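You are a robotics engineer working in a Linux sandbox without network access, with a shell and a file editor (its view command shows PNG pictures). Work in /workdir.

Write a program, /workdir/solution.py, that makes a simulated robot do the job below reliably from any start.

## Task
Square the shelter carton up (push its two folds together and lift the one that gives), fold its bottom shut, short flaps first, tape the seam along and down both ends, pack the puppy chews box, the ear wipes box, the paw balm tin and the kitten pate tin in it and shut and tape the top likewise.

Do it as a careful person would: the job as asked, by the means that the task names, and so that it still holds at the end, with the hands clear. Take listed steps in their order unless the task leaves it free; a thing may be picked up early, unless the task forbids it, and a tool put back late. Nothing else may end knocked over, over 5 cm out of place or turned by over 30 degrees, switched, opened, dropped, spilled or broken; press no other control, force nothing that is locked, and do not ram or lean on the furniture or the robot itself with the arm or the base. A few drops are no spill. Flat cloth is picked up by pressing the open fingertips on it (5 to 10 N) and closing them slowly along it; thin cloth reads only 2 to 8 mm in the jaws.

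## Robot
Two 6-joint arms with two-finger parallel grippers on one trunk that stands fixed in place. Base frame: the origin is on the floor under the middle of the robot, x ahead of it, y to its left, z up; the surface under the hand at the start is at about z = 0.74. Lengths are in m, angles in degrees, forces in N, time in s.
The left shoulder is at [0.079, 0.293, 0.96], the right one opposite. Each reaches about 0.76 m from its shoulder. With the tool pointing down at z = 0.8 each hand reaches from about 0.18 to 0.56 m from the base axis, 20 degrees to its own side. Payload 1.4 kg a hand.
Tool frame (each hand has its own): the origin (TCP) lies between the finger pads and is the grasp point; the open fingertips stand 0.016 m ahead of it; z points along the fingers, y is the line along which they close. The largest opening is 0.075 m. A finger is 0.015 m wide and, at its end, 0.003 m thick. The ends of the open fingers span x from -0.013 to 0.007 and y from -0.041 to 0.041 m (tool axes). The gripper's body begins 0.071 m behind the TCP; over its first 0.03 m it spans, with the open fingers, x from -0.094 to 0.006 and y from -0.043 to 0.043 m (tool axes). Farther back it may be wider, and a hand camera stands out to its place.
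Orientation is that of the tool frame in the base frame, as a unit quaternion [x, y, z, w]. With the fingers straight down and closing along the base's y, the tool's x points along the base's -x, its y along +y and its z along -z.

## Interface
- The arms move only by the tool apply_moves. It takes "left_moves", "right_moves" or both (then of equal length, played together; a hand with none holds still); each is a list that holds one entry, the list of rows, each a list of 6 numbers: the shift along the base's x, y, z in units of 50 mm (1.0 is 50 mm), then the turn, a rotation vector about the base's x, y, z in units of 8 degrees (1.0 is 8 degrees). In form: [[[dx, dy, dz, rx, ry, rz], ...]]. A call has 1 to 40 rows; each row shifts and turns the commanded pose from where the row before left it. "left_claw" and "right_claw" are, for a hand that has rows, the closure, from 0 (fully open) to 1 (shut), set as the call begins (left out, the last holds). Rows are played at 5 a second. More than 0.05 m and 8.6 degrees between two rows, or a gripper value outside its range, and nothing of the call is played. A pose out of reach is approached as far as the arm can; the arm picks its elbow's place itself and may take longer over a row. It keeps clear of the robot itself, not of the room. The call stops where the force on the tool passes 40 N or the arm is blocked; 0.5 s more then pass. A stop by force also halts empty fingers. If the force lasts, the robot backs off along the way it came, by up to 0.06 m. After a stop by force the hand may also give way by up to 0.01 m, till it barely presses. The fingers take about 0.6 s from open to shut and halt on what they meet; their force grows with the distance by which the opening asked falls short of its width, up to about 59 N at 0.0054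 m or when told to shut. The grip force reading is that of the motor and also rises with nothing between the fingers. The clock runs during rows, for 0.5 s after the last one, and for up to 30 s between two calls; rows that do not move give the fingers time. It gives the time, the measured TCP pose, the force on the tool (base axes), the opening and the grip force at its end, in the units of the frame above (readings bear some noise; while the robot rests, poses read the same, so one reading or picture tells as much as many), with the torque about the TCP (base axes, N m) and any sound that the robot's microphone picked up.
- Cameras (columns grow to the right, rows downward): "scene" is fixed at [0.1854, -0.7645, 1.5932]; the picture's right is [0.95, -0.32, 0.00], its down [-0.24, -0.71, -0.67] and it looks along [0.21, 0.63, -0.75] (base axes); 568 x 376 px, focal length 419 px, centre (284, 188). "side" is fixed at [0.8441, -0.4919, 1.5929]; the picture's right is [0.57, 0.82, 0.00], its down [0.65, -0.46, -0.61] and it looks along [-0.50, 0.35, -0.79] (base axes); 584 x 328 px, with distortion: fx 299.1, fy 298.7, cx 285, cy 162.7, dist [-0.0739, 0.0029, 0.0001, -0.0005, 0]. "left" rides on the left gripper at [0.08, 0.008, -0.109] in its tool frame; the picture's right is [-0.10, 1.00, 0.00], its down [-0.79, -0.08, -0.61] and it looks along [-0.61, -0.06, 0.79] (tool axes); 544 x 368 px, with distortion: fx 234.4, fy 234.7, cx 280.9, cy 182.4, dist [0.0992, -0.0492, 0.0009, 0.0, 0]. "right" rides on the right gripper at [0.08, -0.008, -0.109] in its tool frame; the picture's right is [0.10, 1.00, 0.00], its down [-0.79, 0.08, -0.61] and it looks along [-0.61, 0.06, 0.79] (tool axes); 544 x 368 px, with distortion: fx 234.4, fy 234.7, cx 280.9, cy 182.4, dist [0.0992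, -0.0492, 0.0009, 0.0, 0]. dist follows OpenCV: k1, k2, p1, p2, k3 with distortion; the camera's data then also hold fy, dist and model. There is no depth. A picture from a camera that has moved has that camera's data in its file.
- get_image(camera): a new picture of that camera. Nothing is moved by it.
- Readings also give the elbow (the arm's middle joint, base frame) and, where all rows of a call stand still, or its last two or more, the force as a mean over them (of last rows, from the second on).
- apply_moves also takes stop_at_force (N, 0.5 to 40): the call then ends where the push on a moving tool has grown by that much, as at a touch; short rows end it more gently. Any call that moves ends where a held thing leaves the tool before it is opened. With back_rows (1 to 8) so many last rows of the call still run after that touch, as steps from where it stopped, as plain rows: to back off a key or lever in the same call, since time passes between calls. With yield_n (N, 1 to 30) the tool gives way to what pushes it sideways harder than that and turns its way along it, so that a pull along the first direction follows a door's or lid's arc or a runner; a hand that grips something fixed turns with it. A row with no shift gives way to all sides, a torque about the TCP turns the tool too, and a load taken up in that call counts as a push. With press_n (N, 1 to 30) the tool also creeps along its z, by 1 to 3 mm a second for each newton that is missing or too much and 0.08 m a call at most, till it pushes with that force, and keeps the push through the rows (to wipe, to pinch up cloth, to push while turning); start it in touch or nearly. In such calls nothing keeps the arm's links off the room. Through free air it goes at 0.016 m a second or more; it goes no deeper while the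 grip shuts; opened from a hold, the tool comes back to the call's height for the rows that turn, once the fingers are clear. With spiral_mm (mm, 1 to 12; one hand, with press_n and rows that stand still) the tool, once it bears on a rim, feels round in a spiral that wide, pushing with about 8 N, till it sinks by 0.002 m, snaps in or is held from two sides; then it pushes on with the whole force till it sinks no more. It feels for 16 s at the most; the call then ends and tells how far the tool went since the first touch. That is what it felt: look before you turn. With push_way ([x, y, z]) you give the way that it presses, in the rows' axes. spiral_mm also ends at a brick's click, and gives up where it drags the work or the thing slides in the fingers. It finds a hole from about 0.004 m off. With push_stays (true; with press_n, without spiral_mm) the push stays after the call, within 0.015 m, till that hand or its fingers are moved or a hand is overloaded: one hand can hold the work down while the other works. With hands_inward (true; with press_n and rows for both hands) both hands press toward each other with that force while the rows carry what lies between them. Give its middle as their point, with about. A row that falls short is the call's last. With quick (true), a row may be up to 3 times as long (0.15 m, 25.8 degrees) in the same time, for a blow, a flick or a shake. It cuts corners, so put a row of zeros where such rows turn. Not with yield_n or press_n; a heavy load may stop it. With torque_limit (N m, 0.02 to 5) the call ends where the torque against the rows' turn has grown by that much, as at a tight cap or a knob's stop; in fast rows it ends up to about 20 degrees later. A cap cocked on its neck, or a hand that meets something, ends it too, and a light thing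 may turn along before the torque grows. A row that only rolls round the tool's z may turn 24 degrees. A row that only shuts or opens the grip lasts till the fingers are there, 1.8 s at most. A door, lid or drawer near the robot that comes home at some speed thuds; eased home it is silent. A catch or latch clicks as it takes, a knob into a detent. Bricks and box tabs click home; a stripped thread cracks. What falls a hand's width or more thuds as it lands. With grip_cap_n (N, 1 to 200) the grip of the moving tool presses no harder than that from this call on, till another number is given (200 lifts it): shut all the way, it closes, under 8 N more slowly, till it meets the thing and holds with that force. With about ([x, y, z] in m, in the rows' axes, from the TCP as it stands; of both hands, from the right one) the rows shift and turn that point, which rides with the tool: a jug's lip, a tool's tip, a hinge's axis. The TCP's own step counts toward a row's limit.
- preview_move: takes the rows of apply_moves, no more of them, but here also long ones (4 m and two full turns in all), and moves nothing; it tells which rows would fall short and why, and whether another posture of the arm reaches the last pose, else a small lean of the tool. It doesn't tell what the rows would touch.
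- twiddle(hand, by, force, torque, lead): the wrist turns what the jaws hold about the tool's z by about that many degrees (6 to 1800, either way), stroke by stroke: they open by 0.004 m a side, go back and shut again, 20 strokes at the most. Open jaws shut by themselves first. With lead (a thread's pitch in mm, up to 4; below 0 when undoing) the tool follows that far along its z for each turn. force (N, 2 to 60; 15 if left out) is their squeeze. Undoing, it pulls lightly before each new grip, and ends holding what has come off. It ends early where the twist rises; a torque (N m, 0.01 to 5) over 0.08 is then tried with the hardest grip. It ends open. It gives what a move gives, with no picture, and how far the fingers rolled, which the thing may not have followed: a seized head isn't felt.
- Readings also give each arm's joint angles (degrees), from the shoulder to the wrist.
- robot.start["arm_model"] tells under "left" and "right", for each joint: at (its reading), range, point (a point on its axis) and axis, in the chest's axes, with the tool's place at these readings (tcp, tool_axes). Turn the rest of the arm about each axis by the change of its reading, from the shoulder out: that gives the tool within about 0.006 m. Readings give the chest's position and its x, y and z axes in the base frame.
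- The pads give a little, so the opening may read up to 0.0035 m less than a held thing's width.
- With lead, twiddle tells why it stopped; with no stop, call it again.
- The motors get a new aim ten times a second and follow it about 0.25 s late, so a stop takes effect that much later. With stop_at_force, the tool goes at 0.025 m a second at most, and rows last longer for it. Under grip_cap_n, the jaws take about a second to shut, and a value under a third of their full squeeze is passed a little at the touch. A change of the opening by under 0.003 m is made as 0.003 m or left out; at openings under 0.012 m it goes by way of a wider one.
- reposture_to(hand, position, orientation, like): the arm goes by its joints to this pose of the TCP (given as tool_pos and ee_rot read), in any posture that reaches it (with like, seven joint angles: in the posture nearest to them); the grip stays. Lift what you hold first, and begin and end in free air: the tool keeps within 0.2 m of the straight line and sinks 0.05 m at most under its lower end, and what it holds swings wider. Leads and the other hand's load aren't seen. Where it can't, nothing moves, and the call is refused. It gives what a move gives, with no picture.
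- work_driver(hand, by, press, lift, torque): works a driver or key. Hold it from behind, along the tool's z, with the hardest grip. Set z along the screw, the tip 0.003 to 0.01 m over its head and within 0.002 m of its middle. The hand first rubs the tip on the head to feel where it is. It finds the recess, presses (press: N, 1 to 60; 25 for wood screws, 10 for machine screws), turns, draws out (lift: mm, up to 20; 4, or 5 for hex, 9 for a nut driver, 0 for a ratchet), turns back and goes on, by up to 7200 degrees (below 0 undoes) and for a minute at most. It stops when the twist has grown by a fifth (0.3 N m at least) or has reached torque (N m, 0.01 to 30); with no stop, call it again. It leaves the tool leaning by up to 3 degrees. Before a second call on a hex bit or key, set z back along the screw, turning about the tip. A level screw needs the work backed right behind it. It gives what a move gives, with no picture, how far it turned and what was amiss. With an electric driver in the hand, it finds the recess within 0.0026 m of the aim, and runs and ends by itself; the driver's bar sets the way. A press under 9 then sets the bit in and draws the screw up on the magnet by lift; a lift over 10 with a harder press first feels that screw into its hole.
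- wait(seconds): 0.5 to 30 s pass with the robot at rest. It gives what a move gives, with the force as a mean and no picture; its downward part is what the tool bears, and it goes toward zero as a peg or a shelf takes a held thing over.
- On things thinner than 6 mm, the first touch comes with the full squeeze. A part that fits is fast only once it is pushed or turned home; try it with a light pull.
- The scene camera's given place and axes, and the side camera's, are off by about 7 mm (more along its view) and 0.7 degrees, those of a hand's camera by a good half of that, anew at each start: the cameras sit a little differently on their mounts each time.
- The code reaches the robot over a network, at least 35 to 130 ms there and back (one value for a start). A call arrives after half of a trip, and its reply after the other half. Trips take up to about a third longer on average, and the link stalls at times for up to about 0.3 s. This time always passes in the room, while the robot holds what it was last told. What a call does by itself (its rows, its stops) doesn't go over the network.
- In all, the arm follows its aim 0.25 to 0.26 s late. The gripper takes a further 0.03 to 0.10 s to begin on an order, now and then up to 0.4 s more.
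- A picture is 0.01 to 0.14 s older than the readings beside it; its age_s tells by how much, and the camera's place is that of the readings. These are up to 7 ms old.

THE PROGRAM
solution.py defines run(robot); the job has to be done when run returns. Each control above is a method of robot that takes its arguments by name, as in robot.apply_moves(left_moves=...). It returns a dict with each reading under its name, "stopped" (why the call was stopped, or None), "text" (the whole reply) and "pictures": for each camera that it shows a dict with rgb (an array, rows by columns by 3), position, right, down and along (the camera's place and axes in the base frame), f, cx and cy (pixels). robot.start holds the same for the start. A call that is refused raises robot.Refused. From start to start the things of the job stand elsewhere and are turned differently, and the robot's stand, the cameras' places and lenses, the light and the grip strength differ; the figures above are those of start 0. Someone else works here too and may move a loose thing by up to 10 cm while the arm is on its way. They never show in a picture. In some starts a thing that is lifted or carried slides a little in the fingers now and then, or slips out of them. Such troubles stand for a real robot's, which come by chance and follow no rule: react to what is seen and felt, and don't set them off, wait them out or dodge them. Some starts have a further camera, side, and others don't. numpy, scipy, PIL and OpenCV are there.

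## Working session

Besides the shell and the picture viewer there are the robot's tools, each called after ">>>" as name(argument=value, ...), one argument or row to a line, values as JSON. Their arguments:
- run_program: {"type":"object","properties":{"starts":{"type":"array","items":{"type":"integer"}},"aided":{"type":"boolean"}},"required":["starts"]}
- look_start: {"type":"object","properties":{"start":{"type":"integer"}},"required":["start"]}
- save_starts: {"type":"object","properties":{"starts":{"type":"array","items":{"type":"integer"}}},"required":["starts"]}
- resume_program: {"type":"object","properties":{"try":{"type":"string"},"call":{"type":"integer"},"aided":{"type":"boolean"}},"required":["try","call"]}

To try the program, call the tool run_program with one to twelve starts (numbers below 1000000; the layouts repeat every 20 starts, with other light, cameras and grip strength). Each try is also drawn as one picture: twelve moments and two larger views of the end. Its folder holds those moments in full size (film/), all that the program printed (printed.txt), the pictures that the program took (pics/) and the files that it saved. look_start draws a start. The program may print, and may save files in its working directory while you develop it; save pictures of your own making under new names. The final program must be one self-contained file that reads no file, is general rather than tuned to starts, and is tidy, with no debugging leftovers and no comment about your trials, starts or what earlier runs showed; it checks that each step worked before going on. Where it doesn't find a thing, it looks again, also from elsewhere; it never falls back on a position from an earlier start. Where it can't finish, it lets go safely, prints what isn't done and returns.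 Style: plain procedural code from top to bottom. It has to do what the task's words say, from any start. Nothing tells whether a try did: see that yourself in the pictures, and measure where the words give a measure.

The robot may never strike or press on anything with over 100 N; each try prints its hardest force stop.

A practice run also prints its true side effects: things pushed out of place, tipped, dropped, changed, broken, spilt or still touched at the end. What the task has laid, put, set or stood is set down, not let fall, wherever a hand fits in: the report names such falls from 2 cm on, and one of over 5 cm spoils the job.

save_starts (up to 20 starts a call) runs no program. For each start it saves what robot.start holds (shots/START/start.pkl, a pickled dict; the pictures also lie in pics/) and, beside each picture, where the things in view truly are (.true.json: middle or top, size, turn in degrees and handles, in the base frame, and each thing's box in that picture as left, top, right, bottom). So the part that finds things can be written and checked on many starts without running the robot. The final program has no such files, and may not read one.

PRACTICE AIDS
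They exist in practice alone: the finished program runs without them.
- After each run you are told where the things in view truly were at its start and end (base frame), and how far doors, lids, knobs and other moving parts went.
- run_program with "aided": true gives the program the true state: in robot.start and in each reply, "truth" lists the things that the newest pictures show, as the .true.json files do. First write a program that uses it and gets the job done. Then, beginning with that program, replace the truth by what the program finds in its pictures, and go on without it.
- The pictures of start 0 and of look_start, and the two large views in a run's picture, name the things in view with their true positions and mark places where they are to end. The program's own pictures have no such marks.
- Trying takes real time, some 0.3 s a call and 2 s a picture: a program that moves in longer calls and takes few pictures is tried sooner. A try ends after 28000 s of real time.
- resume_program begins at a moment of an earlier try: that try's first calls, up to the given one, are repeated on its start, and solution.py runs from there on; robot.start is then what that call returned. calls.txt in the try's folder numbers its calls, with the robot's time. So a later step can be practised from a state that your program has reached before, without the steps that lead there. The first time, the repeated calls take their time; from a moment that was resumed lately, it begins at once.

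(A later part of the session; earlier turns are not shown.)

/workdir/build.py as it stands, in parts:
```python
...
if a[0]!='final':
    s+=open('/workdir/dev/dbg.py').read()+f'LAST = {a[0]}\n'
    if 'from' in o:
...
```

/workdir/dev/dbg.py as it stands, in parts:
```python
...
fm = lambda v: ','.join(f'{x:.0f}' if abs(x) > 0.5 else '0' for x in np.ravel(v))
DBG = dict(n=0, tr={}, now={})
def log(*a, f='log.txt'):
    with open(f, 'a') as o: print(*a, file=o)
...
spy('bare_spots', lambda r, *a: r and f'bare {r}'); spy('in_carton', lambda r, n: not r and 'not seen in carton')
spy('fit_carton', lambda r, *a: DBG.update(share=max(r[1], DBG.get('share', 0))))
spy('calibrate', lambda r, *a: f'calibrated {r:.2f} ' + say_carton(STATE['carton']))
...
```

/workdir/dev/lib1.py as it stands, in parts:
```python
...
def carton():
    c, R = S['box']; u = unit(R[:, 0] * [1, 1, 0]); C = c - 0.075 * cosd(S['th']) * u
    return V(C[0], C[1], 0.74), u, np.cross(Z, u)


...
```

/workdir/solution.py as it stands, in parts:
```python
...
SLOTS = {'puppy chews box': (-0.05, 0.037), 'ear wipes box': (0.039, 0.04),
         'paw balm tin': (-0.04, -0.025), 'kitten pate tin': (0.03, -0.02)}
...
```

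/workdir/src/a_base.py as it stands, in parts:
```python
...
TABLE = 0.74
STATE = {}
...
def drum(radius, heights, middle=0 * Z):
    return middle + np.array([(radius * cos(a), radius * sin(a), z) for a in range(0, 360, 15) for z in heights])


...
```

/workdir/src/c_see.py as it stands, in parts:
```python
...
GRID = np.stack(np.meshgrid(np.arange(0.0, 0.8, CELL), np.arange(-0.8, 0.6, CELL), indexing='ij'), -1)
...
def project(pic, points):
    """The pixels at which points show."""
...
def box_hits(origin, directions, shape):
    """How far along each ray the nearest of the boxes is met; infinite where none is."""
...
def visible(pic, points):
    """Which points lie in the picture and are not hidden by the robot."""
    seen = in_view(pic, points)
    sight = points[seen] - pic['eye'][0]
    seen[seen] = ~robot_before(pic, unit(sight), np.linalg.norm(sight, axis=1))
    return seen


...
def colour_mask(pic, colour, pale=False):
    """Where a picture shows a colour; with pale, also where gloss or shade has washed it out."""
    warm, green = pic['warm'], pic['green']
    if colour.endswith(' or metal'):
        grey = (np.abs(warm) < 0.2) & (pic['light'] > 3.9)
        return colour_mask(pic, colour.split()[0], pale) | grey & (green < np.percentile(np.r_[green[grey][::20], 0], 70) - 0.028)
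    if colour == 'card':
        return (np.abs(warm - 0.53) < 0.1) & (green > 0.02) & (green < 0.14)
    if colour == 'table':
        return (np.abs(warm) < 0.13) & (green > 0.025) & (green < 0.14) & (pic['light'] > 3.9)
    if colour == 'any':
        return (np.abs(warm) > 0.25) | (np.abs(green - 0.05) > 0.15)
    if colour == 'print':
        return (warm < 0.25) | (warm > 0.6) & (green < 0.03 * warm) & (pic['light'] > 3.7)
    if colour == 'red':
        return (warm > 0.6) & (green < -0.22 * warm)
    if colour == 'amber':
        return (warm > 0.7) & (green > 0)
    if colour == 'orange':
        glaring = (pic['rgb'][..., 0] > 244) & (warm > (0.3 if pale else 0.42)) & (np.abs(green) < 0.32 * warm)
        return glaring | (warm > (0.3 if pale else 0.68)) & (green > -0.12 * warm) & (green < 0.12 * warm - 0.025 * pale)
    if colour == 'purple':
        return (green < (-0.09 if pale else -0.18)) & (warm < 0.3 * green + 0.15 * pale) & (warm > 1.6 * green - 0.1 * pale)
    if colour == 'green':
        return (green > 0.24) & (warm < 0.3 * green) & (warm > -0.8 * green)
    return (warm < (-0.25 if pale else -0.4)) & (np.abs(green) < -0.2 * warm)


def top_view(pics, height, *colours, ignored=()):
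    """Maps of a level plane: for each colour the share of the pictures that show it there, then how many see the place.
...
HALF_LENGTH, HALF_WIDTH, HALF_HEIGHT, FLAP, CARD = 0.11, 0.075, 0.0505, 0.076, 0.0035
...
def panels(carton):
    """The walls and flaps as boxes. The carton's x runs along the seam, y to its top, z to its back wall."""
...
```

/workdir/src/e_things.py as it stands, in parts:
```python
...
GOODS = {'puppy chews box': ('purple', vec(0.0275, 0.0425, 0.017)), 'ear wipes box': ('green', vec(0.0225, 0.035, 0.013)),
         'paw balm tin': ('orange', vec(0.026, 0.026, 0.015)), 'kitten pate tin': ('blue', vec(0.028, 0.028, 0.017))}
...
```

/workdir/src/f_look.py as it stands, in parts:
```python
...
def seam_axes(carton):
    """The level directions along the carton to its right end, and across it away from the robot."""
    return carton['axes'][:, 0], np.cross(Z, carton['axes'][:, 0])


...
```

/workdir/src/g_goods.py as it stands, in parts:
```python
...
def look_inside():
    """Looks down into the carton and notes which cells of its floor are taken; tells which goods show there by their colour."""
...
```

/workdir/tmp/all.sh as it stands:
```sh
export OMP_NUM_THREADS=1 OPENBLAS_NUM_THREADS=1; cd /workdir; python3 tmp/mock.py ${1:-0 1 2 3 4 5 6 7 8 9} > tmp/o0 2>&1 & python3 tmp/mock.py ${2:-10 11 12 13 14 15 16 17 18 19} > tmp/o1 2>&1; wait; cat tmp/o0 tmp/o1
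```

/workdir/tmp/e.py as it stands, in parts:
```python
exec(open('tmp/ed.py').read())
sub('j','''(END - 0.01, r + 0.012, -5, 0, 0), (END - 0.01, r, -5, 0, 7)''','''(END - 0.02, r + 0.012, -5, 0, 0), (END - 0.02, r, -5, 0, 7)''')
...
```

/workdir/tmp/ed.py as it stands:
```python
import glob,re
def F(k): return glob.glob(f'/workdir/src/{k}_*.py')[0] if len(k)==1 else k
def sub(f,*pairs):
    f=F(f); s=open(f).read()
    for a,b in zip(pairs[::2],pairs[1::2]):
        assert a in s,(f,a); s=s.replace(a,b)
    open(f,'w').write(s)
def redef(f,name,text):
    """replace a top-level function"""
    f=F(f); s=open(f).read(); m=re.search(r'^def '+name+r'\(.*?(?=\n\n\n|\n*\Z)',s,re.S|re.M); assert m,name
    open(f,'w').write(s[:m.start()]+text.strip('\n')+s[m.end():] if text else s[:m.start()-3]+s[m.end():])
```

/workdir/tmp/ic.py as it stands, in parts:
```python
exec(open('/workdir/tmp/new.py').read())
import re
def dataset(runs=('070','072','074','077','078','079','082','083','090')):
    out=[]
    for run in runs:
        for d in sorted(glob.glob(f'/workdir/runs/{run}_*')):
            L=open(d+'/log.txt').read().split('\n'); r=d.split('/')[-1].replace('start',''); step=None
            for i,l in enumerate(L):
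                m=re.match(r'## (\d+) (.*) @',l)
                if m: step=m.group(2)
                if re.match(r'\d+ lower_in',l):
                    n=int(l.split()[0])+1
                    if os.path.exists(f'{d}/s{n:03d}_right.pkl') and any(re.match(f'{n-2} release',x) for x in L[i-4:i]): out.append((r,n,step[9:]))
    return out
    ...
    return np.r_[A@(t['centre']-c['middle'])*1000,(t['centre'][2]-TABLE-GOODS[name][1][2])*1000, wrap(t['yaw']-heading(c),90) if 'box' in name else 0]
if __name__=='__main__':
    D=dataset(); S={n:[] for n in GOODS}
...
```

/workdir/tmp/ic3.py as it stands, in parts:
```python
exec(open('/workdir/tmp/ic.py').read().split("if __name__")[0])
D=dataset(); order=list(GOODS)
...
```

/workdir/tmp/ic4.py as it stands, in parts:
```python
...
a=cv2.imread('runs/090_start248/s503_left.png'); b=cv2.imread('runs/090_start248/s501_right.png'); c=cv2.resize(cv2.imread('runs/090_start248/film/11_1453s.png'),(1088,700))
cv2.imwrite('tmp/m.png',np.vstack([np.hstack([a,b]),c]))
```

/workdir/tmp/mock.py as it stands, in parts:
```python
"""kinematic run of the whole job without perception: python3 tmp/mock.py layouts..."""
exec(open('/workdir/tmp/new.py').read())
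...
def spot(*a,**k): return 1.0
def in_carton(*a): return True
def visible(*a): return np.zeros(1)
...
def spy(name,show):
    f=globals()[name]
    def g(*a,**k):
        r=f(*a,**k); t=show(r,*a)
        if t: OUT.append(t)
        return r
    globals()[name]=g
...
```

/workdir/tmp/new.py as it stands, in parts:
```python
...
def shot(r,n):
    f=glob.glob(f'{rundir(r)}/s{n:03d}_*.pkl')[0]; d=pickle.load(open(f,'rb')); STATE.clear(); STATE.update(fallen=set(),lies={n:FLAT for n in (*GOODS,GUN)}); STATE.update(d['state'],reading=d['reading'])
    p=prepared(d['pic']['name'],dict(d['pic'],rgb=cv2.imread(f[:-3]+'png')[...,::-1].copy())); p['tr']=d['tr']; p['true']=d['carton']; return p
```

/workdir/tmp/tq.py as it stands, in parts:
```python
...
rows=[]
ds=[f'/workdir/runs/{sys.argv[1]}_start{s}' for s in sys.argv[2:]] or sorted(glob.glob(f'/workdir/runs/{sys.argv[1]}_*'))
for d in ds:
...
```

```bash
cd /workdir && python3 - <<'E'
s=open('tmp/mock.py').read()
s=s.replace("def in_carton(*a): return True","def in_carton(*a): look_inside(); return True\ndef top_view(pics,h,*c,**k): return [np.zeros(GRID.shape[:2],np.float32) for _ in range(len(c)+1)]")
open('tmp/mock.py','w').write(s)
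s=open('dev/dbg.py').read()
s=s.replace("spy('fit_carton',","""def say_inside(r):
    c = DBG['carton']; A = np.array(seam_axes(c)); there = {n: np.r_[A @ (DBG['now'][n]['centre'] - c['middle']), DBG['now'][n]['centre'][2] - TABLE - GOODS[n][1][2]] * 1000 for n in GOODS if n in DBG['now']}
    there = {n: v for n, v in there.items() if (np.abs(v[:2]) < (110, 75)).all()}
    text = f"inside {[n.split()[1] for n in r]} {len(STATE['taken']) / 4:.0f}cm2 " + ' '.join(n.split()[1] + ' ' + fm(v) for n, v in there.items())
    if list(there) != r or len(r) == 4 or any(v[2] > 10 for v in there.values()): return text
    log('##', text)
spy('look_inside', lambda r: DBG.get('carton') and say_inside(r)); spy('free_slot', lambda r, n: np.abs(r - SLOTS[n]).max() > 0.004 and f'slot {fm(r * 1000)}')
spy('fit_carton',""",1)
open('dev/dbg.py','w').write(s)
E
sh tmp/all.sh "21 28" "27 23" && python3 build.py 20
```

```text
21 x38 B-0.4 B-0.1 B0.8 [tape the carto 0.6] S-15,-15,35 w p [tip the carton 0.4] T-16:0.7 C35+-2 [tip the carton 0.3] T7+4:0.7 T0 c w C35+-2
28 x36 S0,-40,32 b p T0 C32+0 C-3 T0+2 T0 D c C32+0
27 x49 S0,-15,41 c p T0 C41+0 [look 0.5] T0+4 T0 c! p c w b p C41+0
23 x41 S0,-15,38 w T0 C38+0 T7 T0 c b C38+0
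```

>>> run_program(
  starts=[248,241,208,243,267,276],
  aided=true,
)

```text
start 248: the program ran to its end; ended at 1161 s after 543 calls; force stops 0; side effects: none; picture: runs/091_start248/film.png
truly, at the start (base frame, m): shelter carton middle [0.333, -0.142, 0.742], turned -89.0 degrees; puppy chews box middle [0.199, 0.058, 0.757], turned 163.0 degrees; shelter carton inside top [0.288, -0.143, 0.818], turned -89.0 degrees; ear wipes box middle [0.359, 0.176, 0.753], turned 116.0 degrees; paw balm tin middle [0.311, 0.051, 0.755], turned -9.0 degrees; kitten pate tin middle [0.407, 0.045, 0.757], turned -16.0 degrees; shelter carton back wall middle [0.336, -0.292, 0.751], turned to 178.0 degrees (shut 90.0, open 0.0); shelter carton back top flap middle [0.425, -0.29, 0.751], turned to 0.0 degrees (shut 90.0, open 0.0); shelter carton front top flap middle [0.422, -0.141, 0.742], turned to 0.0 degrees (shut 90.0, open 0.0); shelter carton left wall middle [0.332, -0.107, 0.748], turned to 2.0 degrees (shut 90.0, open 0.0); shelter carton left top flap middle [0.417, -0.106, 0.748], turned to 0.0 degrees (shut 90.0, open 0.0); shelter carton back bottom flap middle [0.247, -0.294, 0.751], turned to 0.0 degrees (shut 90.0, open 0.0); shelter carton front bottom flap middle [0.244, -0.144, 0.742], turned to 0.0 degrees (shut 90.0, open 0.0); shelter carton left bottom flap middle [0.247, -0.109, 0.748], turned to 0.0 degrees (shut 90.0, open 0.0); shelter carton right bottom flap middle [0.251, -0.329, 0.744], turned to -0.0 degrees (shut 90.0, open 0.0); wiring chart middle [0.609, -0.053, 0.873], turned 92.0 degrees
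truly, at the end (base frame, m): shelter carton middle [0.43, -0.17, 0.792], turned -60.0 degrees; puppy chews box middle [0.374, -0.144, 0.764], turned 23.0 degrees; shelter carton inside top [0.364, -0.209, 0.748], turned -60.0 degrees; ear wipes box middle [0.419, -0.227, 0.76], turned 28.0 degrees; paw balm tin middle [0.319, -0.191, 0.762], turned 61.0 degrees; kitten pate tin middle [0.353, -0.24, 0.763], turned 177.0 degrees; shelter carton left top flap middle [0.327, -0.145, 0.839], turned to 90.0 degrees (shut 90.0, open 0.0); shelter carton left wall middle [0.308, -0.112, 0.792], turned to 89.3 degrees (shut 90.0, open 0.0); shelter carton back top flap middle [0.331, -0.229, 0.843], turned to 90.3 degrees (shut 90.0, open 0.0); shelter carton front top flap middle [0.397, -0.189, 0.843], turned to 90.3 degrees (shut 90.0, open 0.0); shelter carton left bottom flap middle [0.327, -0.145, 0.745], turned to 89.7 degrees (shut 90.0, open 0.0); shelter carton back wall middle [0.298, -0.248, 0.792], turned to 90.7 degrees (shut 90.0, open 0.0); shelter carton back bottom flap middle [0.331, -0.229, 0.742], turned to 90.0 degrees (shut 90.0, open 0.0); shelter carton front bottom flap middle [0.397, -0.189, 0.742], turned to 90.0 degrees (shut 90.0, open 0.0); shelter carton right wall middle [0.42, -0.306, 0.792], turned to 89.3 degrees (shut 90.0, open 0.0); red tape gun middle [0.343, -0.491, 0.769], turned 20.0 degrees
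truly, parts that move: shelter carton back wall turns from 90 (shut) to 0 (open) degrees: 178 at the start, 45 to 178 on the way, 90.7 at the end; shelter carton back top flap turns from 90 (shut) to 0 (open) degrees: 0 at the start, 0 to 90.4 on the way, 90.3 at the end; shelter carton front top flap turns from 90 (shut) to 0 (open) degrees: 0 at the start, -0.5 to 90.4 on the way, 90.3 at the end; shelter carton left wall turns from 90 (shut) to 0 (open) degrees: 2 at the start, 2 to 135 on the way, 89.3 at the end; shelter carton left top flap turns from 90 (shut) to 0 (open) degrees: 0 at the start, 0 to 138.6 on the way, 90 at the end; shelter carton back bottom flap turns from 90 (shut) to 0 (open) degrees: 0 at the start, 0 to 90.3 on the way, 90 at the end; shelter carton front bottom flap turns from 90 (shut) to 0 (open) degrees: 0 at the start, 0 to 90.4 on the way, 90 at the end; shelter carton left bottom flap turns from 90 (shut) to 0 (open) degrees: 0 at the start, 0 to 154.8 on the way, 89.7 at the end

start 241: the program ran to its end; ended at 1269 s after 560 calls; force stops 0; side effects: none; picture: runs/091_start241/film.png
truly, at the start (base frame, m): puppy chews box middle [0.606, -0.095, 0.757], turned 137.0 degrees; shelter carton inside top [0.313, -0.099, 0.818], turned -125.0 degrees; ear wipes box middle [0.547, 0.02, 0.753], turned -105.0 degrees; paw balm tin middle [0.468, 0.097, 0.755], turned 69.0 degrees; kitten pate tin middle [0.505, -0.274, 0.757], turned 88.0 degrees; shelter carton back top flap middle [0.337, -0.298, 0.751], turned to 0.0 degrees (shut 90.0, open 0.0); shelter carton back wall middle [0.264, -0.247, 0.751], turned to 178.0 degrees (shut 90.0, open 0.0); shelter carton front top flap middle [0.423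, -0.175, 0.742], turned to 0.0 degrees (shut 90.0, open 0.0); shelter carton left bottom flap middle [0.3, -0.047, 0.748], turned to 0.0 degrees (shut 90.0, open 0.0); shelter carton left top flap middle [0.44, -0.144, 0.748], turned to 0.0 degrees (shut 90.0, open 0.0); shelter carton back bottom flap middle [0.191, -0.196, 0.751], turned to 0.0 degrees (shut 90.0, open 0.0); shelter carton front bottom flap middle [0.277, -0.073, 0.742], turned to 0.0 degrees (shut 90.0, open 0.0); shelter carton left wall middle [0.37, -0.095, 0.748], turned to 2.0 degrees (shut 90.0, open 0.0); wiring chart middle [0.607, -0.393, 0.873], turned 50.0 degrees; red tape gun middle [0.135, -0.513, 0.769], turned -19.0 degrees; leaflet middle [0.379, -0.662, 0.873], turned -130.0 degrees
truly, at the end (base frame, m): shelter carton middle [0.433, -0.109, 0.792], turned -55.0 degrees; puppy chews box middle [0.381, -0.105, 0.764], turned -143.0 degrees; shelter carton inside top [0.37, -0.152, 0.748], turned -55.0 degrees; ear wipes box middle [0.449, -0.181, 0.76], turned 38.0 degrees; paw balm tin middle [0.321, -0.139, 0.762], turned 140.0 degrees; kitten pate tin middle [0.374, -0.199, 0.764], turned 126.0 degrees; shelter carton left top flap middle [0.328, -0.092, 0.839], turned to 90.0 degrees (shut 90.0, open 0.0); shelter carton left wall middle [0.307, -0.061, 0.792], turned to 89.8 degrees (shut 90.0, open 0.0); shelter carton back top flap middle [0.339, -0.175, 0.843], turned to 90.3 degrees (shut 90.0, open 0.0); shelter carton front top flap middle [0.402, -0.13, 0.843], turned to 90.3 degrees (shut 90.0, open 0.0); shelter carton left bottom flap middle [0.328, -0.092, 0.745], turned to 89.7 degrees (shut 90.0, open 0.0); shelter carton back wall middle [0.307, -0.197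, 0.792], turned to 90.2 degrees (shut 90.0, open 0.0); shelter carton back bottom flap middle [0.339, -0.175, 0.742], turned to 90.0 degrees (shut 90.0, open 0.0); shelter carton front bottom flap middle [0.402, -0.13, 0.742], turned to 90.0 degrees (shut 90.0, open 0.0); leaflet middle [0.379, -0.662, 0.873], turned -130.0 degrees; red tape gun middle [0.133, -0.513, 0.769], turned -19.0 degrees
truly, parts that move: shelter carton back top flap turns from 90 (shut) to 0 (open) degrees: 0 at the start, -0.4 to 90.4 on the way, 90.3 at the end; shelter carton back wall turns from 90 (shut) to 0 (open) degrees: 178 at the start, 45 to 178 on the way, 90.2 at the end; shelter carton front top flap turns from 90 (shut) to 0 (open) degrees: 0 at the start, -0.1 to 90.3 on the way, 90.3 at the end; shelter carton left bottom flap turns from 90 (shut) to 0 (open) degrees: 0 at the start, 0 to 155.1 on the way, 89.7 at the end; shelter carton left top flap turns from 90 (shut) to 0 (open) degrees: 0 at the start, -1.4 to 138.6 on the way, 90 at the end; shelter carton back bottom flap turns from 90 (shut) to 0 (open) degrees: 0 at the start, 0 to 90.4 on the way, 90 at the end; shelter carton front bottom flap turns from 90 (shut) to 0 (open) degrees: 0 at the start, 0 to 90.4 on the way, 90 at the end; shelter carton left wall turns from 90 (shut) to 0 (open) degrees: 2 at the start, 2 to 135 on the way, 89.8 at the end

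start 208: the program ran to its end; ended at 1166 s after 549 calls; force stops 0; side effects: none; picture: runs/091_start208/film.png
truly, at the start (base frame, m): shelter carton middle [0.333, -0.142, 0.742], turned -89.0 degrees; puppy chews box middle [0.199, 0.058, 0.757], turned 163.0 degrees; shelter carton inside top [0.288, -0.143, 0.818], turned -89.0 degrees; ear wipes box middle [0.359, 0.176, 0.753], turned 116.0 degrees; paw balm tin middle [0.311, 0.051, 0.755], turned -9.0 degrees; kitten pate tin middle [0.407, 0.045, 0.757], turned -16.0 degrees; shelter carton back wall middle [0.336, -0.292, 0.751], turned to 178.0 degrees (shut 90.0, open 0.0); shelter carton back bottom flap middle [0.247, -0.294, 0.751], turned to 0.0 degrees (shut 90.0, open 0.0); shelter carton left wall middle [0.332, -0.107, 0.748], turned to 2.0 degrees (shut 90.0, open 0.0); shelter carton back top flap middle [0.425, -0.29, 0.751], turned to 0.0 degrees (shut 90.0, open 0.0); shelter carton right wall middle [0.336, -0.327, 0.744], turned to 2.0 degrees (shut 90.0, open 0.0); shelter carton front bottom flap middle [0.244, -0.144, 0.742], turned to 0.0 degrees (shut 90.0, open 0.0); shelter carton front top flap middle [0.422, -0.141, 0.742], turned to 0.0 degrees (shut 90.0, open 0.0); shelter carton left bottom flap middle [0.247, -0.109, 0.748], turned to 0.0 degrees (shut 90.0, open 0.0); shelter carton right bottom flap middle [0.251, -0.329, 0.744], turned to -0.0 degrees (shut 90.0, open 0.0); shelter carton left top flap middle [0.417, -0.106, 0.748], turned to 0.0 degrees (shut 90.0, open 0.0)
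truly, at the end (base frame, m): shelter carton middle [0.426, -0.171, 0.792], turned -60.0 degrees; shelter carton inside top [0.36, -0.209, 0.748], turned -60.0 degrees; ear wipes box middle [0.417, -0.216, 0.76], turned 33.0 degrees; paw balm tin middle [0.316, -0.189, 0.762], turned 22.0 degrees; kitten pate tin middle [0.358, -0.235, 0.763], turned -128.0 degrees; shelter carton left top flap middle [0.324, -0.145, 0.838], turned to 91.8 degrees (shut 90.0, open 0.0); shelter carton left wall middle [0.305, -0.112, 0.792], turned to 89.3 degrees (shut 90.0, open 0.0); shelter carton back top flap middle [0.327, -0.229, 0.843], turned to 90.4 degrees (shut 90.0, open 0.0); shelter carton front top flap middle [0.393, -0.19, 0.843], turned to 90.4 degrees (shut 90.0, open 0.0); shelter carton left bottom flap middle [0.324, -0.145, 0.745], turned to 89.7 degrees (shut 90.0, open 0.0); shelter carton back wall middle [0.294, -0.248, 0.792], turned to 90.7 degrees (shut 90.0, open 0.0); shelter carton back bottom flap middle [0.327, -0.229, 0.742], turned to 90.0 degrees (shut 90.0, open 0.0); red tape gun middle [0.344, -0.49, 0.769], turned 20.0 degrees; shelter carton right wall middle [0.415, -0.307, 0.792], turned to 89.3 degrees (shut 90.0, open 0.0); wiring chart middle [0.609, -0.053, 0.873], turned 92.0 degrees
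truly, parts that move: shelter carton back wall turns from 90 (shut) to 0 (open) degrees: 178 at the start, 45 to 178 on the way, 90.7 at the end; shelter carton back bottom flap turns from 90 (shut) to 0 (open) degrees: 0 at the start, -0.2 to 90.3 on the way, 90 at the end; shelter carton left wall turns from 90 (shut) to 0 (open) degrees: 2 at the start, 2 to 135 on the way, 89.3 at the end; shelter carton back top flap turns from 90 (shut) to 0 (open) degrees: 0 at the start, -0.2 to 90.5 on the way, 90.4 at the end; shelter carton right wall turns from 90 (shut) to 0 (open) degrees: 2 at the start, 2 to 135 on the way, 89.3 at the end; shelter carton front bottom flap turns from 90 (shut) to 0 (open) degrees: 0 at the start, 0 to 90.4 on the way, 90.1 at the end; shelter carton front top flap turns from 90 (shut) to 0 (open) degrees: 0 at the start, -2.9 to 90.5 on the way, 90.4 at the end; shelter carton left bottom flap turns from 90 (shut) to 0 (open) degrees: 0 at the start, 0 to 155.3 on the way, 89.7 at the end

start 243: the program ran to its end; ended at 1052 s after 490 calls; force stops 0; side effects: none; picture: runs/091_start243/film.png
truly, at the start (base frame, m): shelter carton middle [0.4, -0.167, 0.742], turned -94.0 degrees; puppy chews box middle [0.404, 0.138, 0.757], turned -15.0 degrees; shelter carton inside top [0.356, -0.164, 0.818], turned -94.0 degrees; ear wipes box middle [0.523, -0.012, 0.753], turned -94.0 degrees; paw balm tin middle [0.52, 0.178, 0.755], turned -80.0 degrees; kitten pate tin middle [0.309, 0.133, 0.757], turned 27.0 degrees; shelter carton front bottom flap middle [0.312, -0.161, 0.742], turned to 0.0 degrees (shut 90.0, open 0.0); shelter carton left bottom flap middle [0.318, -0.126, 0.748], turned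 to 0.0 degrees (shut 90.0, open 0.0); shelter carton back bottom flap middle [0.302, -0.311, 0.751], turned to 0.0 degrees (shut 90.0, open 0.0); shelter carton left wall middle [0.402, -0.132, 0.748], turned to 2.0 degrees (shut 90.0, open 0.0); shelter carton back wall middle [0.391, -0.316, 0.751], turned to 178.0 degrees (shut 90.0, open 0.0); shelter carton right bottom flap middle [0.304, -0.346, 0.744], turned to -0.0 degrees (shut 90.0, open 0.0); shelter carton right wall middle [0.388, -0.352, 0.744], turned to 2.0 degrees (shut 90.0, open 0.0); shelter carton front top flap middle [0.489, -0.173, 0.742], turned to 0.0 degrees (shut 90.0, open 0.0); shelter carton left top flap middle [0.487, -0.137, 0.748], turned to 0.0 degrees (shut 90.0, open 0.0); shelter carton back top flap middle [0.479, -0.322, 0.751], turned to 0.0 degrees (shut 90.0, open 0.0)
truly, at the end (base frame, m): shelter carton middle [0.472, -0.141, 0.792], turned -52.0 degrees; puppy chews box middle [0.415, -0.119, 0.764], turned -144.0 degrees; shelter carton inside top [0.411, -0.188, 0.748], turned -52.0 degrees; ear wipes box middle [0.467, -0.186, 0.76], turned -140.0 degrees; paw balm tin middle [0.37, -0.18, 0.762], turned 171.0 degrees; kitten pate tin middle [0.417, -0.223, 0.764], turned -153.0 degrees; shelter carton left top flap middle [0.366, -0.13, 0.839], turned to 90.0 degrees (shut 90.0, open 0.0); shelter carton left wall middle [0.343, -0.1, 0.792], turned to 89.6 degrees (shut 90.0, open 0.0); shelter carton back top flap middle [0.381, -0.212, 0.843], turned to 90.3 degrees (shut 90.0, open 0.0); shelter carton front top flap middle [0.442, -0.164, 0.843], turned to 90.3 degrees (shut 90.0, open 0.0); shelter carton left bottom flap middle [0.366, -0.13, 0.745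], turned to 89.7 degrees (shut 90.0, open 0.0); shelter carton back wall middle [0.351, -0.235, 0.792], turned to 90.4 degrees (shut 90.0, open 0.0); shelter carton right top flap middle [0.456, -0.246, 0.839], turned to 90.0 degrees (shut 90.0, open 0.0); shelter carton back bottom flap middle [0.381, -0.212, 0.742], turned to 90.0 degrees (shut 90.0, open 0.0); shelter carton front bottom flap middle [0.442, -0.164, 0.742], turned to 90.0 degrees (shut 90.0, open 0.0); shelter carton right wall middle [0.48, -0.277, 0.792], turned to 89.6 degrees (shut 90.0, open 0.0)
truly, parts that move: shelter carton front bottom flap turns from 90 (shut) to 0 (open) degrees: 0 at the start, 0 to 90.4 on the way, 90 at the end; shelter carton left bottom flap turns from 90 (shut) to 0 (open) degrees: 0 at the start, 0 to 155.2 on the way, 89.7 at the end; shelter carton back bottom flap turns from 90 (shut) to 0 (open) degrees: 0 at the start, 0 to 90.3 on the way, 90 at the end; shelter carton left wall turns from 90 (shut) to 0 (open) degrees: 2 at the start, 2 to 135 on the way, 89.6 at the end; shelter carton back wall turns from 90 (shut) to 0 (open) degrees: 178 at the start, 45 to 178 on the way, 90.4 at the end; shelter carton right bottom flap turns from 90 (shut) to 0 (open) degrees: -0 at the start, -0 to 155.1 on the way, 89.8 at the end; shelter carton right wall turns from 90 (shut) to 0 (open) degrees: 2 at the start, 2 to 90.4 on the way, 89.6 at the end; shelter carton front top flap turns from 90 (shut) to 0 (open) degrees: 0 at the start, -0.2 to 90.3 on the way, 90.3 at the end

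start 267: the program ran to its end; ended at 1229 s after 573 calls; force stops 0; side effects: none; picture: runs/091_start267/film.png
truly, at the start (base frame, m): shelter carton middle [0.516, -0.138, 0.742], turned -97.0 degrees; puppy chews box middle [0.479, 0.075, 0.757], turned -114.0 degrees; shelter carton inside top [0.472, -0.133, 0.818], turned -97.0 degrees; ear wipes box middle [0.486, 0.164, 0.753], turned -105.0 degrees; paw balm tin middle [0.602, 0.156, 0.755], turned -83.0 degrees; kitten pate tin middle [0.584, 0.04, 0.757], turned 65.0 degrees; shelter carton left bottom flap middle [0.436, -0.094, 0.748], turned to 0.0 degrees (shut 90.0, open 0.0); shelter carton front bottom flap middle [0.428, -0.128, 0.742], turned to 0.0 degrees (shut 90.0, open 0.0); shelter carton back bottom flap middle [0.411, -0.277, 0.751], turned to 0.0 degrees (shut 90.0, open 0.0); treat tube middle [0.49, 0.347, 0.781], turned -90.0 degrees; shelter carton left wall middle [0.52, -0.103, 0.748], turned to 2.0 degrees (shut 90.0, open 0.0); shelter carton right bottom flap middle [0.411, -0.312, 0.744], turned to -0.0 degrees (shut 90.0, open 0.0); keeper cap middle [0.519, 0.486, 0.749], turned -100.0 degrees; shelter carton back wall middle [0.499, -0.287, 0.751], turned to 178.0 degrees (shut 90.0, open 0.0); shelter carton right wall middle [0.495, -0.322, 0.744], turned to 2.0 degrees (shut 90.0, open 0.0); shelter carton left top flap middle [0.605, -0.113, 0.748], turned to 0.0 degrees (shut 90.0, open 0.0)
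truly, at the end (base frame, m): shelter carton middle [0.543, -0.151, 0.792], turned -50.0 degrees; puppy chews box middle [0.491, -0.138, 0.764], turned 38.0 degrees; shelter carton inside top [0.484, -0.201, 0.748], turned -50.0 degrees; ear wipes box middle [0.549, -0.199, 0.76], turned -143.0 degrees; paw balm tin middle [0.444, -0.187, 0.762], turned -48.0 degrees; kitten pate tin middle [0.496, -0.228, 0.763], turned -41.0 degrees; shelter carton left top flap middle [0.437, -0.145, 0.838], turned to 91.9 degrees (shut 90.0, open 0.0); shelter carton left wall middle [0.412, -0.116, 0.792], turned to 89.4 degrees (shut 90.0, open 0.0); shelter carton back top flap middle [0.456, -0.227, 0.843], turned to 90.4 degrees (shut 90.0, open 0.0); shelter carton front top flap middle [0.514, -0.176, 0.843], turned to 90.4 degrees (shut 90.0, open 0.0); shelter carton left bottom flap middle [0.437, -0.145, 0.745], turned to 89.7 degrees (shut 90.0, open 0.0); shelter carton back wall middle [0.427, -0.251, 0.792], turned to 90.6 degrees (shut 90.0, open 0.0); shelter carton back bottom flap middle [0.456, -0.227, 0.742], turned to 90.0 degrees (shut 90.0, open 0.0); shelter carton front bottom flap middle [0.514, -0.176, 0.742], turned to 90.0 degrees (shut 90.0, open 0.0); shelter carton right bottom flap middle [0.532, -0.258, 0.745], turned to 89.7 degrees (shut 90.0, open 0.0); shelter carton right wall middle [0.557, -0.287, 0.792], turned to 89.4 degrees (shut 90.0, open 0.0)
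truly, parts that move: shelter carton left bottom flap turns from 90 (shut) to 0 (open) degrees: 0 at the start, 0 to 156.3 on the way, 89.7 at the end; shelter carton front bottom flap turns from 90 (shut) to 0 (open) degrees: 0 at the start, -1.5 to 90.4 on the way, 90 at the end; shelter carton back bottom flap turns from 90 (shut) to 0 (open) degrees: 0 at the start, -1.5 to 90.4 on the way, 90 at the end; shelter carton left wall turns from 90 (shut) to 0 (open) degrees: 2 at the start, 2 to 135 on the way, 89.4 at the end; shelter carton right bottom flap turns from 90 (shut) to 0 (open) degrees: -0 at the start, -0 to 154.7 on the way, 89.7 at the end; shelter carton back wall turns from 90 (shut) to 0 (open) degrees: 178 at the start, 45 to 178 on the way, 90.6 at the end; shelter carton right wall turns from 90 (shut) to 0 (open) degrees: 2 at the start, 2 to 135 on the way, 89.4 at the end; shelter carton left top flap turns from 90 (shut) to 0 (open) degrees: 0 at the start, -4.4 to 138.6 on the way, 91.9 at the end

start 276: the program ran to its end; ended at 1158 s after 528 calls; force stops 0; side effects: none; picture: runs/091_start276/film.png
truly, at the start (base frame, m): shelter carton middle [0.421, -0.128, 0.742], turned -71.0 degrees; puppy chews box middle [0.363, 0.118, 0.757], turned -179.0 degrees; shelter carton inside top [0.379, -0.142, 0.818], turned -71.0 degrees; ear wipes box middle [0.416, 0.223, 0.753], turned -166.0 degrees; paw balm tin middle [0.503, 0.268, 0.755], turned -110.0 degrees; kitten pate tin middle [0.55, 0.102, 0.757], turned 112.0 degrees; shelter carton left bottom flap middle [0.329, -0.123, 0.748], turned to 0.0 degrees (shut 90.0, open 0.0); shelter carton front bottom flap middle [0.337, -0.157, 0.742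], turned to 0.0 degrees (shut 90.0, open 0.0); shelter carton left wall middle [0.409, -0.095, 0.748], turned to 2.0 degrees (shut 90.0, open 0.0); treat tube middle [0.337, 0.371, 0.781], turned -82.0 degrees; shelter carton back bottom flap middle [0.387, -0.299, 0.751], turned to 0.0 degrees (shut 90.0, open 0.0); shelter carton back wall middle [0.471, -0.269, 0.751], turned to 178.0 degrees (shut 90.0, open 0.0); keeper cap middle [0.347, 0.512, 0.749], turned -92.0 degrees; shelter carton left top flap middle [0.49, -0.066, 0.748], turned to 0.0 degrees (shut 90.0, open 0.0); shelter carton front top flap middle [0.505, -0.098, 0.742], turned to 0.0 degrees (shut 90.0, open 0.0); treat tube middle [0.447, 0.376, 0.781], turned -79.0 degrees
truly, at the end (base frame, m): shelter carton middle [0.475, -0.138, 0.792], turned -53.0 degrees; paw balm tin middle [0.368, -0.173, 0.762], turned -22.0 degrees; kitten pate tin middle [0.413, -0.216, 0.763], turned -12.0 degrees; shelter carton left top flap middle [0.37, -0.126, 0.839], turned to 90.0 degrees (shut 90.0, open 0.0); shelter carton left wall middle [0.346, -0.096, 0.792], turned to 89.4 degrees (shut 90.0, open 0.0); shelter carton back top flap middle [0.383, -0.209, 0.843], turned to 90.3 degrees (shut 90.0, open 0.0); shelter carton front top flap middle [0.444, -0.161, 0.843], turned to 90.3 degrees (shut 90.0, open 0.0); shelter carton left bottom flap middle [0.37, -0.126, 0.745], turned to 89.7 degrees (shut 90.0, open 0.0); shelter carton back wall middle [0.353, -0.232, 0.792], turned to 90.6 degrees (shut 90.0, open 0.0); shelter carton front bottom flap middle [0.444, -0.161, 0.742], turned to 90.0 degrees (shut 90.0, open 0.0); shelter carton right wall middle [0.481, -0.275, 0.792], turned to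 89.4 degrees (shut 90.0, open 0.0); red tape gun middle [0.516, -0.47, 0.769], turned 8.0 degrees
truly, parts that move: shelter carton left bottom flap turns from 90 (shut) to 0 (open) degrees: 0 at the start, 0 to 155.5 on the way, 89.7 at the end; shelter carton front bottom flap turns from 90 (shut) to 0 (open) degrees: 0 at the start, 0 to 90.3 on the way, 90 at the end; shelter carton left wall turns from 90 (shut) to 0 (open) degrees: 2 at the start, 2 to 135 on the way, 89.4 at the end; shelter carton back bottom flap turns from 90 (shut) to 0 (open) degrees: 0 at the start, 0 to 90.3 on the way, 90 at the end; shelter carton back wall turns from 90 (shut) to 0 (open) degrees: 178 at the start, 45 to 178 on the way, 90.6 at the end; shelter carton left top flap turns from 90 (shut) to 0 (open) degrees: 0 at the start, -1.6 to 138.7 on the way, 90 at the end; shelter carton front top flap turns from 90 (shut) to 0 (open) degrees: 0 at the start, -0.6 to 90.3 on the way, 90.3 at the end; shelter carton back top flap turns from 90 (shut) to 0 (open) degrees: 0 at the start, -0.3 to 90.4 on the way, 90.3 at the end
```

```bash
cd /workdir; for d in runs/091_*; do echo "== $d"; grep "inside\|slot\|  !\|^##  *\*\|SLIP\|DISPL\|not seen" $d/log.txt | grep -v "heard: \(rip\|snap\)" | cut -c4-150 | awk '{k=$0; sub(/^ *[0-9]+ /,"",k); if(k!=p) print; p=k}' | sed "s/'//g"; done
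```

```text
== runs/091_start208
   *59 drag_good chews moved 42,43,0
   *184 lift_gun tape slid -33,-2,58
   !184 lift_gun stopped: stopped in row 4 (right hand): the held thing left the tool; 
   184 SLIPPED tape gun
inside [] 0cm2 
inside [chews] 53cm2 chews -50,38,7
inside [chews] 52cm2 chews -50,38,7
inside [chews, wipes] 85cm2 chews -50,39,7 wipes 34,42,7
inside [chews, wipes] 84cm2 chews -50,39,7 wipes 34,42,7
inside [chews, wipes, balm] 104cm2 chews -52,44,7 wipes 33,42,7 balm -40,-28,7
inside [chews, wipes, balm] 102cm2 chews -52,44,7 wipes 33,42,7 balm -40,-28,7
   428 inside [chews, wipes, balm, pate] 136cm2 chews -52,44,7 wipes 33,45,7 balm -40,-28,7 pate 23,-15,6
== runs/091_start241
inside [] 0cm2 
   *319 lower_in carton moved 12,7,0 y5
inside [chews] 53cm2 chews -34,35,7
   328 slot 44,40
   338 DISPLACED 0.81
inside [chews] 52cm2 chews -35,35,7
   352 slot 55,40
inside [chews, wipes] 90cm2 chews -34,35,7 wipes 67,47,7
inside [chews, wipes] 89cm2 chews -34,35,7 wipes 67,47,7
inside [chews, wipes, balm] 120cm2 chews -34,37,7 wipes 67,48,7 balm -39,-32,7
inside [chews, wipes, balm] 119cm2 chews -34,37,7 wipes 67,48,7 balm -39,-32,7
   !426 lower_in stopped: stopped in row 5 (right hand): the force on the tool changed 
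   431 inside [chews, wipes, balm, pate] 148cm2 chews -34,37,7 wipes 67,48,7 balm -39,-32,7 pate 40,-24,7
== runs/091_start243
inside [] 0cm2 
inside [chews] 55cm2 chews -52,46,7
inside [chews] 54cm2 chews -52,46,7
inside [chews, wipes] 88cm2 chews -52,46,7 wipes 32,46,7
inside [chews, wipes] 91cm2 chews -52,46,7 wipes 32,46,7
inside [chews, wipes, balm] 97cm2 chews -52,45,7 wipes 32,46,7 balm -33,-28,7
   370 inside [chews, wipes, balm, pate] 140cm2 chews -52,45,7 wipes 32,46,7 balm -33,-28,7 pate 32,-16,7
== runs/091_start248
inside [] 0cm2 
   *304 drag_good chews moved 43,42,0
   *312 travel chews slid -28,9,148
   !312 travel stopped: stopped in row 6 (left hand): the held thing left the tool; t
   312 SLIPPED puppy chews box
inside [] 0cm2 
inside [chews] 50cm2 chews -51,41,7
inside [chews, wipes] 89cm2 chews -51,41,7 wipes 43,39,7
inside [chews, wipes] 90cm2 chews -51,41,7 wipes 43,39,7
inside [chews, wipes, balm] 115cm2 chews -51,42,7 wipes 43,38,7 balm -38,-29,7
   422 inside [chews, wipes, balm, pate] 149cm2 chews -51,43,7 wipes 43,39,7 balm -38,-29,7 pate 22,-26,6
   *519 travel tape slid 3,-13,12
== runs/091_start267
inside [] 0cm2 
   *300 travel chews slid -4,-9,-6
inside [chews] 47cm2 chews -45,42,7
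   311 slot 46,40
inside [chews, wipes] 82cm2 chews -45,42,7 wipes 39,45,7
inside [chews, wipes] 80cm2 chews -45,42,7 wipes 39,45,7
   *345 travel balm slid 10,15,2
   *358 lower_in carton moved -5,6,-1 y-3
inside [chews, wipes, balm] 106cm2 chews -46,46,7 wipes 39,46,7 balm -37,-21,7
inside [chews, wipes, balm] 108cm2 chews -46,46,7 wipes 39,46,7 balm -37,-21,7
   *374 shift_good pate slid 3,11,1
   *384 travel pate slid -12,4,-2
   390 inside [chews, wipes, balm, pate] 143cm2 chews -46,46,7 wipes 39,50,7 balm -37,-21,7 pate 28,-10,7
== runs/091_start276
inside [] 0cm2 
inside [chews] 50cm2 chews -54,41,7
inside [chews] 51cm2 chews -54,41,7
   *306 travel wipes slid -1,16,42
   !306 travel stopped: stopped in row 8 (left hand): the held thing left the tool; t
   306 SLIPPED ear wipes box
inside [chews] 51cm2 chews -54,41,7
   318 not seen in carton
inside [chews] 51cm2 chews -54,41,7
inside [chews, wipes] 89cm2 chews -54,41,7 wipes 35,41,7
inside [chews, wipes, balm] 108cm2 chews -53,41,7 wipes 36,42,7 balm -37,-29,7
inside [chews, wipes, balm] 106cm2 chews -53,41,7 wipes 36,42,7 balm -37,-29,7
   408 inside [chews, wipes, balm, pate] 144cm2 chews -53,41,7 wipes 36,41,7 balm -37,-29,7 pate 26,-18,6
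```

```bash
cd /workdir && cat > tmp/ic5.py <<'E'
exec(open('/workdir/tmp/new.py').read())
import re
ims=[]
for d in sorted(glob.glob(f'/workdir/runs/{sys.argv[1]}_*')):
    r=d.split('/')[-1].replace('start',''); m=re.findall(r"(\d+) inside \['chews', 'wipes', 'balm', 'pate'",open(d+'/log.txt').read())
    if not m: continue
    p=shot(r,int(m[-1])); carton=STATE['carton']
    cells = (GRID - carton['middle'][:2]) @ np.array(seam_axes(carton))[:, :2].T
    taken,*cs,_=top_view([p],0.037,'print',*(c for c,_ in GOODS.values())); taken*=(np.abs(cells) < (HALF_LENGTH, HALF_WIDTH)).all(2)
    b=np.linalg.norm(GRID-p['tr']['paw balm tin']['centre'][:2],axis=2)<0.02
    px=project(p,np.column_stack([GRID[b],np.full(b.sum(),TABLE+.037)])).round().astype(int); w,g,l=[p[k][px[:,1],px[:,0]] for k in('warm','green','light')]
    print(r,[float((c*taken).sum()/4) for c in cs],np.percentile(w,[25,75]).round(2),np.percentile(g/w,[25,75]).round(2),np.percentile(l,[25,75]).round(2))
    im=p['rgb'].copy(); im[colour_mask(p,'print')&colour_mask(p,'orange')]=(0,255,255); ims.append(np.vstack([p['rgb'][:200,170:390],im[:200,170:390]]))
cv2.imwrite('tmp/m.png',np.hstack(ims[:6])[...,::-1])
E
python3 tmp/ic5.py 091
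```

```text
091_208 [16.75, 18.75, 11.5, 16.25] [0.7  1.06] [-0.1  -0.08] [4.27 4.52]
091_241 [24.25, 16.5, 14.75, 17.25] [0.9  1.78] [-0.04  0.07] [4.35 4.74]
091_243 [22.0, 19.25, 7.5, 20.75] [0.72 1.12] [-0.12 -0.09] [3.74 3.99]
091_248 [16.0, 18.75, 10.0, 15.25] [0.74 1.03] [-0.11 -0.1 ] [4.37 4.56]
091_267 [17.75, 17.5, 7.5, 17.0] [0.86 1.12] [-0.12 -0.1 ] [4.28 4.43]
091_276 [12.5, 18.5, 12.75, 17.5] [0.73 1.1 ] [-0.1  -0.08] [4.25 4.46]
```

```bash
cd /workdir && cat > tmp/ic4.py <<'E'
exec(open('/workdir/tmp/ic.py').read().split("if __name__")[0])
D=[(r,n,name=='paw balm tin') for r,n,name in dataset() if name!='kitten pate tin']
for d in sorted(glob.glob(f'/workdir/runs/091_*')):
    r=d.split('/')[-1].replace('start','')
    D+=[(r,int(n),'balm' in t) for n,t in re.findall(r"(\d+) inside (.*)",open(d+'/log.txt').read())]
cm=colour_mask
def colour_mask(pic,c,pale=False):
    w,g,l=pic['warm'],pic['green'],pic['light']
    o=cm(pic,'orange'); wide=(w>0.68)&(g>-0.2*w)&(g<0.12*w)
    if c=='now': return o&cm(pic,'print')
    if c=='a': return o&(g<0.1*(l-3.9))
    if c=='b': return wide&(g<0.1*(l-3.9))
    if c=='c': return (w>0.6)&(g<0.1*(l-3.9))
    if c=='d': return (w>0.6)&(g<0.15*(l-3.9))
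    return cm(pic,c,pale)
S={}; C=('now','a','b','c','d')
for r,n,has in D:
    try: p=shot(r,n)
    except Exception as e: continue
    carton=STATE['carton']
    inside = (np.abs((GRID - carton['middle'][:2]) @ np.array(seam_axes(carton))[:, :2].T) < (HALF_LENGTH, HALF_WIDTH)).all(2)
    for c,m in zip(C,top_view([p],0.037,*C)): S.setdefault((c,has),[]).append((round(float(m[inside].sum()*.25),1),r))
for k,v in sorted(S.items()):
    v.sort(); print(k,len(v),v[:3] if k[1] else v[-4:])
E
python3 tmp/ic4.py
```

```text
('a', False) 60 [(0.0, '090_255'), (0.0, '090_255'), (0.0, '090_261'), (0.0, '090_261')]
('a', True) 36 [(3.0, '090_237'), (3.8, '082_53'), (4.2, '082_60')]
('b', False) 60 [(0.0, '090_261'), (0.0, '090_261'), (0.2, '083_52'), (0.2, '083_77')]
('b', True) 36 [(3.8, '082_53'), (5.2, '082_55'), (5.5, '083_38')]
('c', False) 60 [(0.2, '090_243'), (0.5, '082_43'), (0.5, '083_52'), (0.5, '090_237')]
('c', True) 36 [(4.0, '082_53'), (6.0, '083_39'), (6.2, '082_49')]
('d', False) 60 [(0.0, '090_261'), (0.0, '090_261'), (0.2, '082_43'), (0.2, '090_237')]
('d', True) 36 [(4.2, '082_53'), (5.8, '082_49'), (6.0, '083_39')]
('now', False) 60 [(0.0, '090_255'), (0.0, '090_255'), (0.0, '090_261'), (0.0, '090_261')]
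('now', True) 36 [(2.8, '090_243'), (4.0, '090_237'), (4.8, '082_60')]
```

```bash
cd /workdir && cat > tmp/cs2.py <<'E'
exec(open('/workdir/tmp/new.py').read())
S={}
for run in ('082','083','090','091'):
  for d in sorted(glob.glob(f'/workdir/runs/{run}_*')):
    r=d.split('/')[-1].replace('start','')
    for f in sorted(glob.glob(d+'/s*_*.pkl')):
        n=int(f.split('/')[-1][1:4])
        if not (40<n<48 or 280<n<400) or 'scene' in f or 'side' in f: continue
        p=shot(r,n)
        for name,h,rad in (('paw balm tin',.015,.02),('red tape gun',0,.008)):
            t=p['tr'].get(name)
            if not t or (name not in STATE['things'] and n>48 and 'balm' in name): continue
            c=np.array(t['centre'] if h else t['handles'][0]); pts=np.vstack([drum(rad*k,[h],c) for k in (.3,.6,1)])
            if not visible(p,pts).all() or np.isfinite(box_hits(p['eye'][0],pts-p['eye'][0],panels(STATE['carton']))).any(): continue
            px=project(p,pts).round().astype(int); w,g=[p[k][px[:,1],px[:,0]] for k in('warm','green')]
            k=w>0.68
            if k.sum()>15: S.setdefault((name,r),[]).append(np.median(g[k]/w[k]))
for name in ('paw balm tin','red tape gun'):
    a=np.concatenate([v for k,v in S.items() if k[0]==name]); print(name,len(a),np.percentile(a,[0,2,10,50,90,98,100]).round(3))
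E
python3 tmp/cs2.py
```

```text
paw balm tin 262 [-0.06  -0.013  0.009  0.043  0.087  0.132  0.16 ]
red tape gun 82 [-0.451 -0.444 -0.426 -0.387 -0.359 -0.346 -0.266]
```

```bash
cd /workdir && python3 - <<'E'
exec(open('tmp/ed.py').read())
sub('c',"(warm > 0.6) & (green < 0.03 * warm) & (pic['light'] > 3.7)","(warm > 0.6) & (green < 0.13 * (pic['light'] - 3.9))","(green > -0.12 * warm)","(green > -0.16 * warm)")
E
python3 tmp/ic5.py 091; cp -r src bak/src_16; cat runs/091_start208/sum.txt | head -20; python3 tmp/tq.py 091; cat tmp/tq.py | head -40
```

```text
091_208 [16.75, 18.75, 13.75, 16.25] [0.7  1.06] [-0.1  -0.08] [4.27 4.52]
091_241 [24.25, 16.5, 15.75, 17.25] [0.9  1.78] [-0.04  0.07] [4.35 4.74]
091_243 [22.0, 19.25, 13.75, 20.75] [0.72 1.12] [-0.12 -0.09] [3.74 3.99]
091_248 [16.0, 18.75, 13.25, 15.25] [0.74 1.03] [-0.11 -0.1 ] [4.37 4.56]
091_267 [17.75, 17.5, 12.75, 17.0] [0.86 1.12] [-0.12 -0.1 ] [4.28 4.43]
091_276 [12.5, 18.5, 15.0, 17.5] [0.73 1.1 ] [-0.1  -0.08] [4.25 4.46]
[0@0]   39 calibrated 0.77 look 0.00 err -2,-2,0
[1@45][2@55][3@55]   *59 drag_good chews moved 42,43,0
[4@71][5@111][6@133][7@144][8@157][9@177]   *184 lift_gun tape slid -33,-2,58
   !184 lift_gun stopped: stopped in row 4 (right hand): the held thing left the tool; 
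   184 SLIPPED tape gun
   207 gauge 1,-3,-1,-2,-4 -> -1,0,4,3,2
[10@256][11@300][12@322][13@351][14@379][15@409]   428 inside ['chews', 'wipes', 'balm', 'pate'] 136cm2 chews -52,44,7 wipes 33,45,7 balm -40,-28,7 pate 23,-15,6
[16@428][17@443][18@455][19@475]   488 gauge 5,-4,3,2,1 -> 2,1,4,2,1
[20@536]END @549 t1166
/workdir/runs/091_start267 passes 3
"""tq.py RUN [starts]: views of the tape after each taping pass, from pics/ (works for final builds)"""
import sys,glob,os,cv2,numpy as np,json
rows=[]
ds=[f'/workdir/runs/{sys.argv[1]}_start{s}' for s in sys.argv[2:]] or sorted(glob.glob(f'/workdir/runs/{sys.argv[1]}_*'))
for d in ds:
    fs=sorted(glob.glob(d+'/pics/*.png'),key=lambda f:int(os.path.basename(f).split('_')[0])); ns=[int(os.path.basename(f).split('_')[0]) for f in fs]; ims=[]
    cuts=[i+1 for i in range(1,len(fs)-1) if ns[i+1]-ns[i]>32 and fs[i].endswith('left.png')]
    for i in cuts:
        for f in [f for f in fs[i:] if f.endswith(('left.png','right.png'))][:3]:
            j=json.load(open(f[:-3]+'json')); im=cv2.imread(f); g=im.astype(float)+3; w=np.log(g[...,2]/g[...,0])
            best=None
            for x in np.arange(.33,.52,.03):
                q=np.array([x,-.19,.82 if i!=cuts[0] else .87])-j['position']; u,v=int(j['cx']+j['f']*(q@j['right'])/(q@j['along'])),int(j['cy']+j['f']*(q@j['down'])/(q@j['along']))
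                s=-abs(u-j['cx'])-abs(v-110)
                if best is None or s>best[0]: best=s,u,v
            _,u,v=best; u=np.clip(u,125,400); v=np.clip(v,105,260); ims.append(im[v-105:v+105,u-125:u+125].copy())
    if len(ims)>6: print(d,'passes',len(ims)//3); ims=[cv2.resize(np.hstack(ims),(1500,210))]
    else: ims+=[np.zeros((210,250,3),np.uint8)]*(6-len(ims))
    r=np.hstack(ims); cv2.putText(r,d.split('start')[1],(4,16),0,0.55,(0,255,255),1); rows.append(r)
im=np.vstack(rows); s=min(0.8,1100/len(im)); cv2.imwrite('/workdir/tmp/m.png',cv2.resize(im,None,fx=s,fy=s,interpolation=cv2.INTER_AREA))
```

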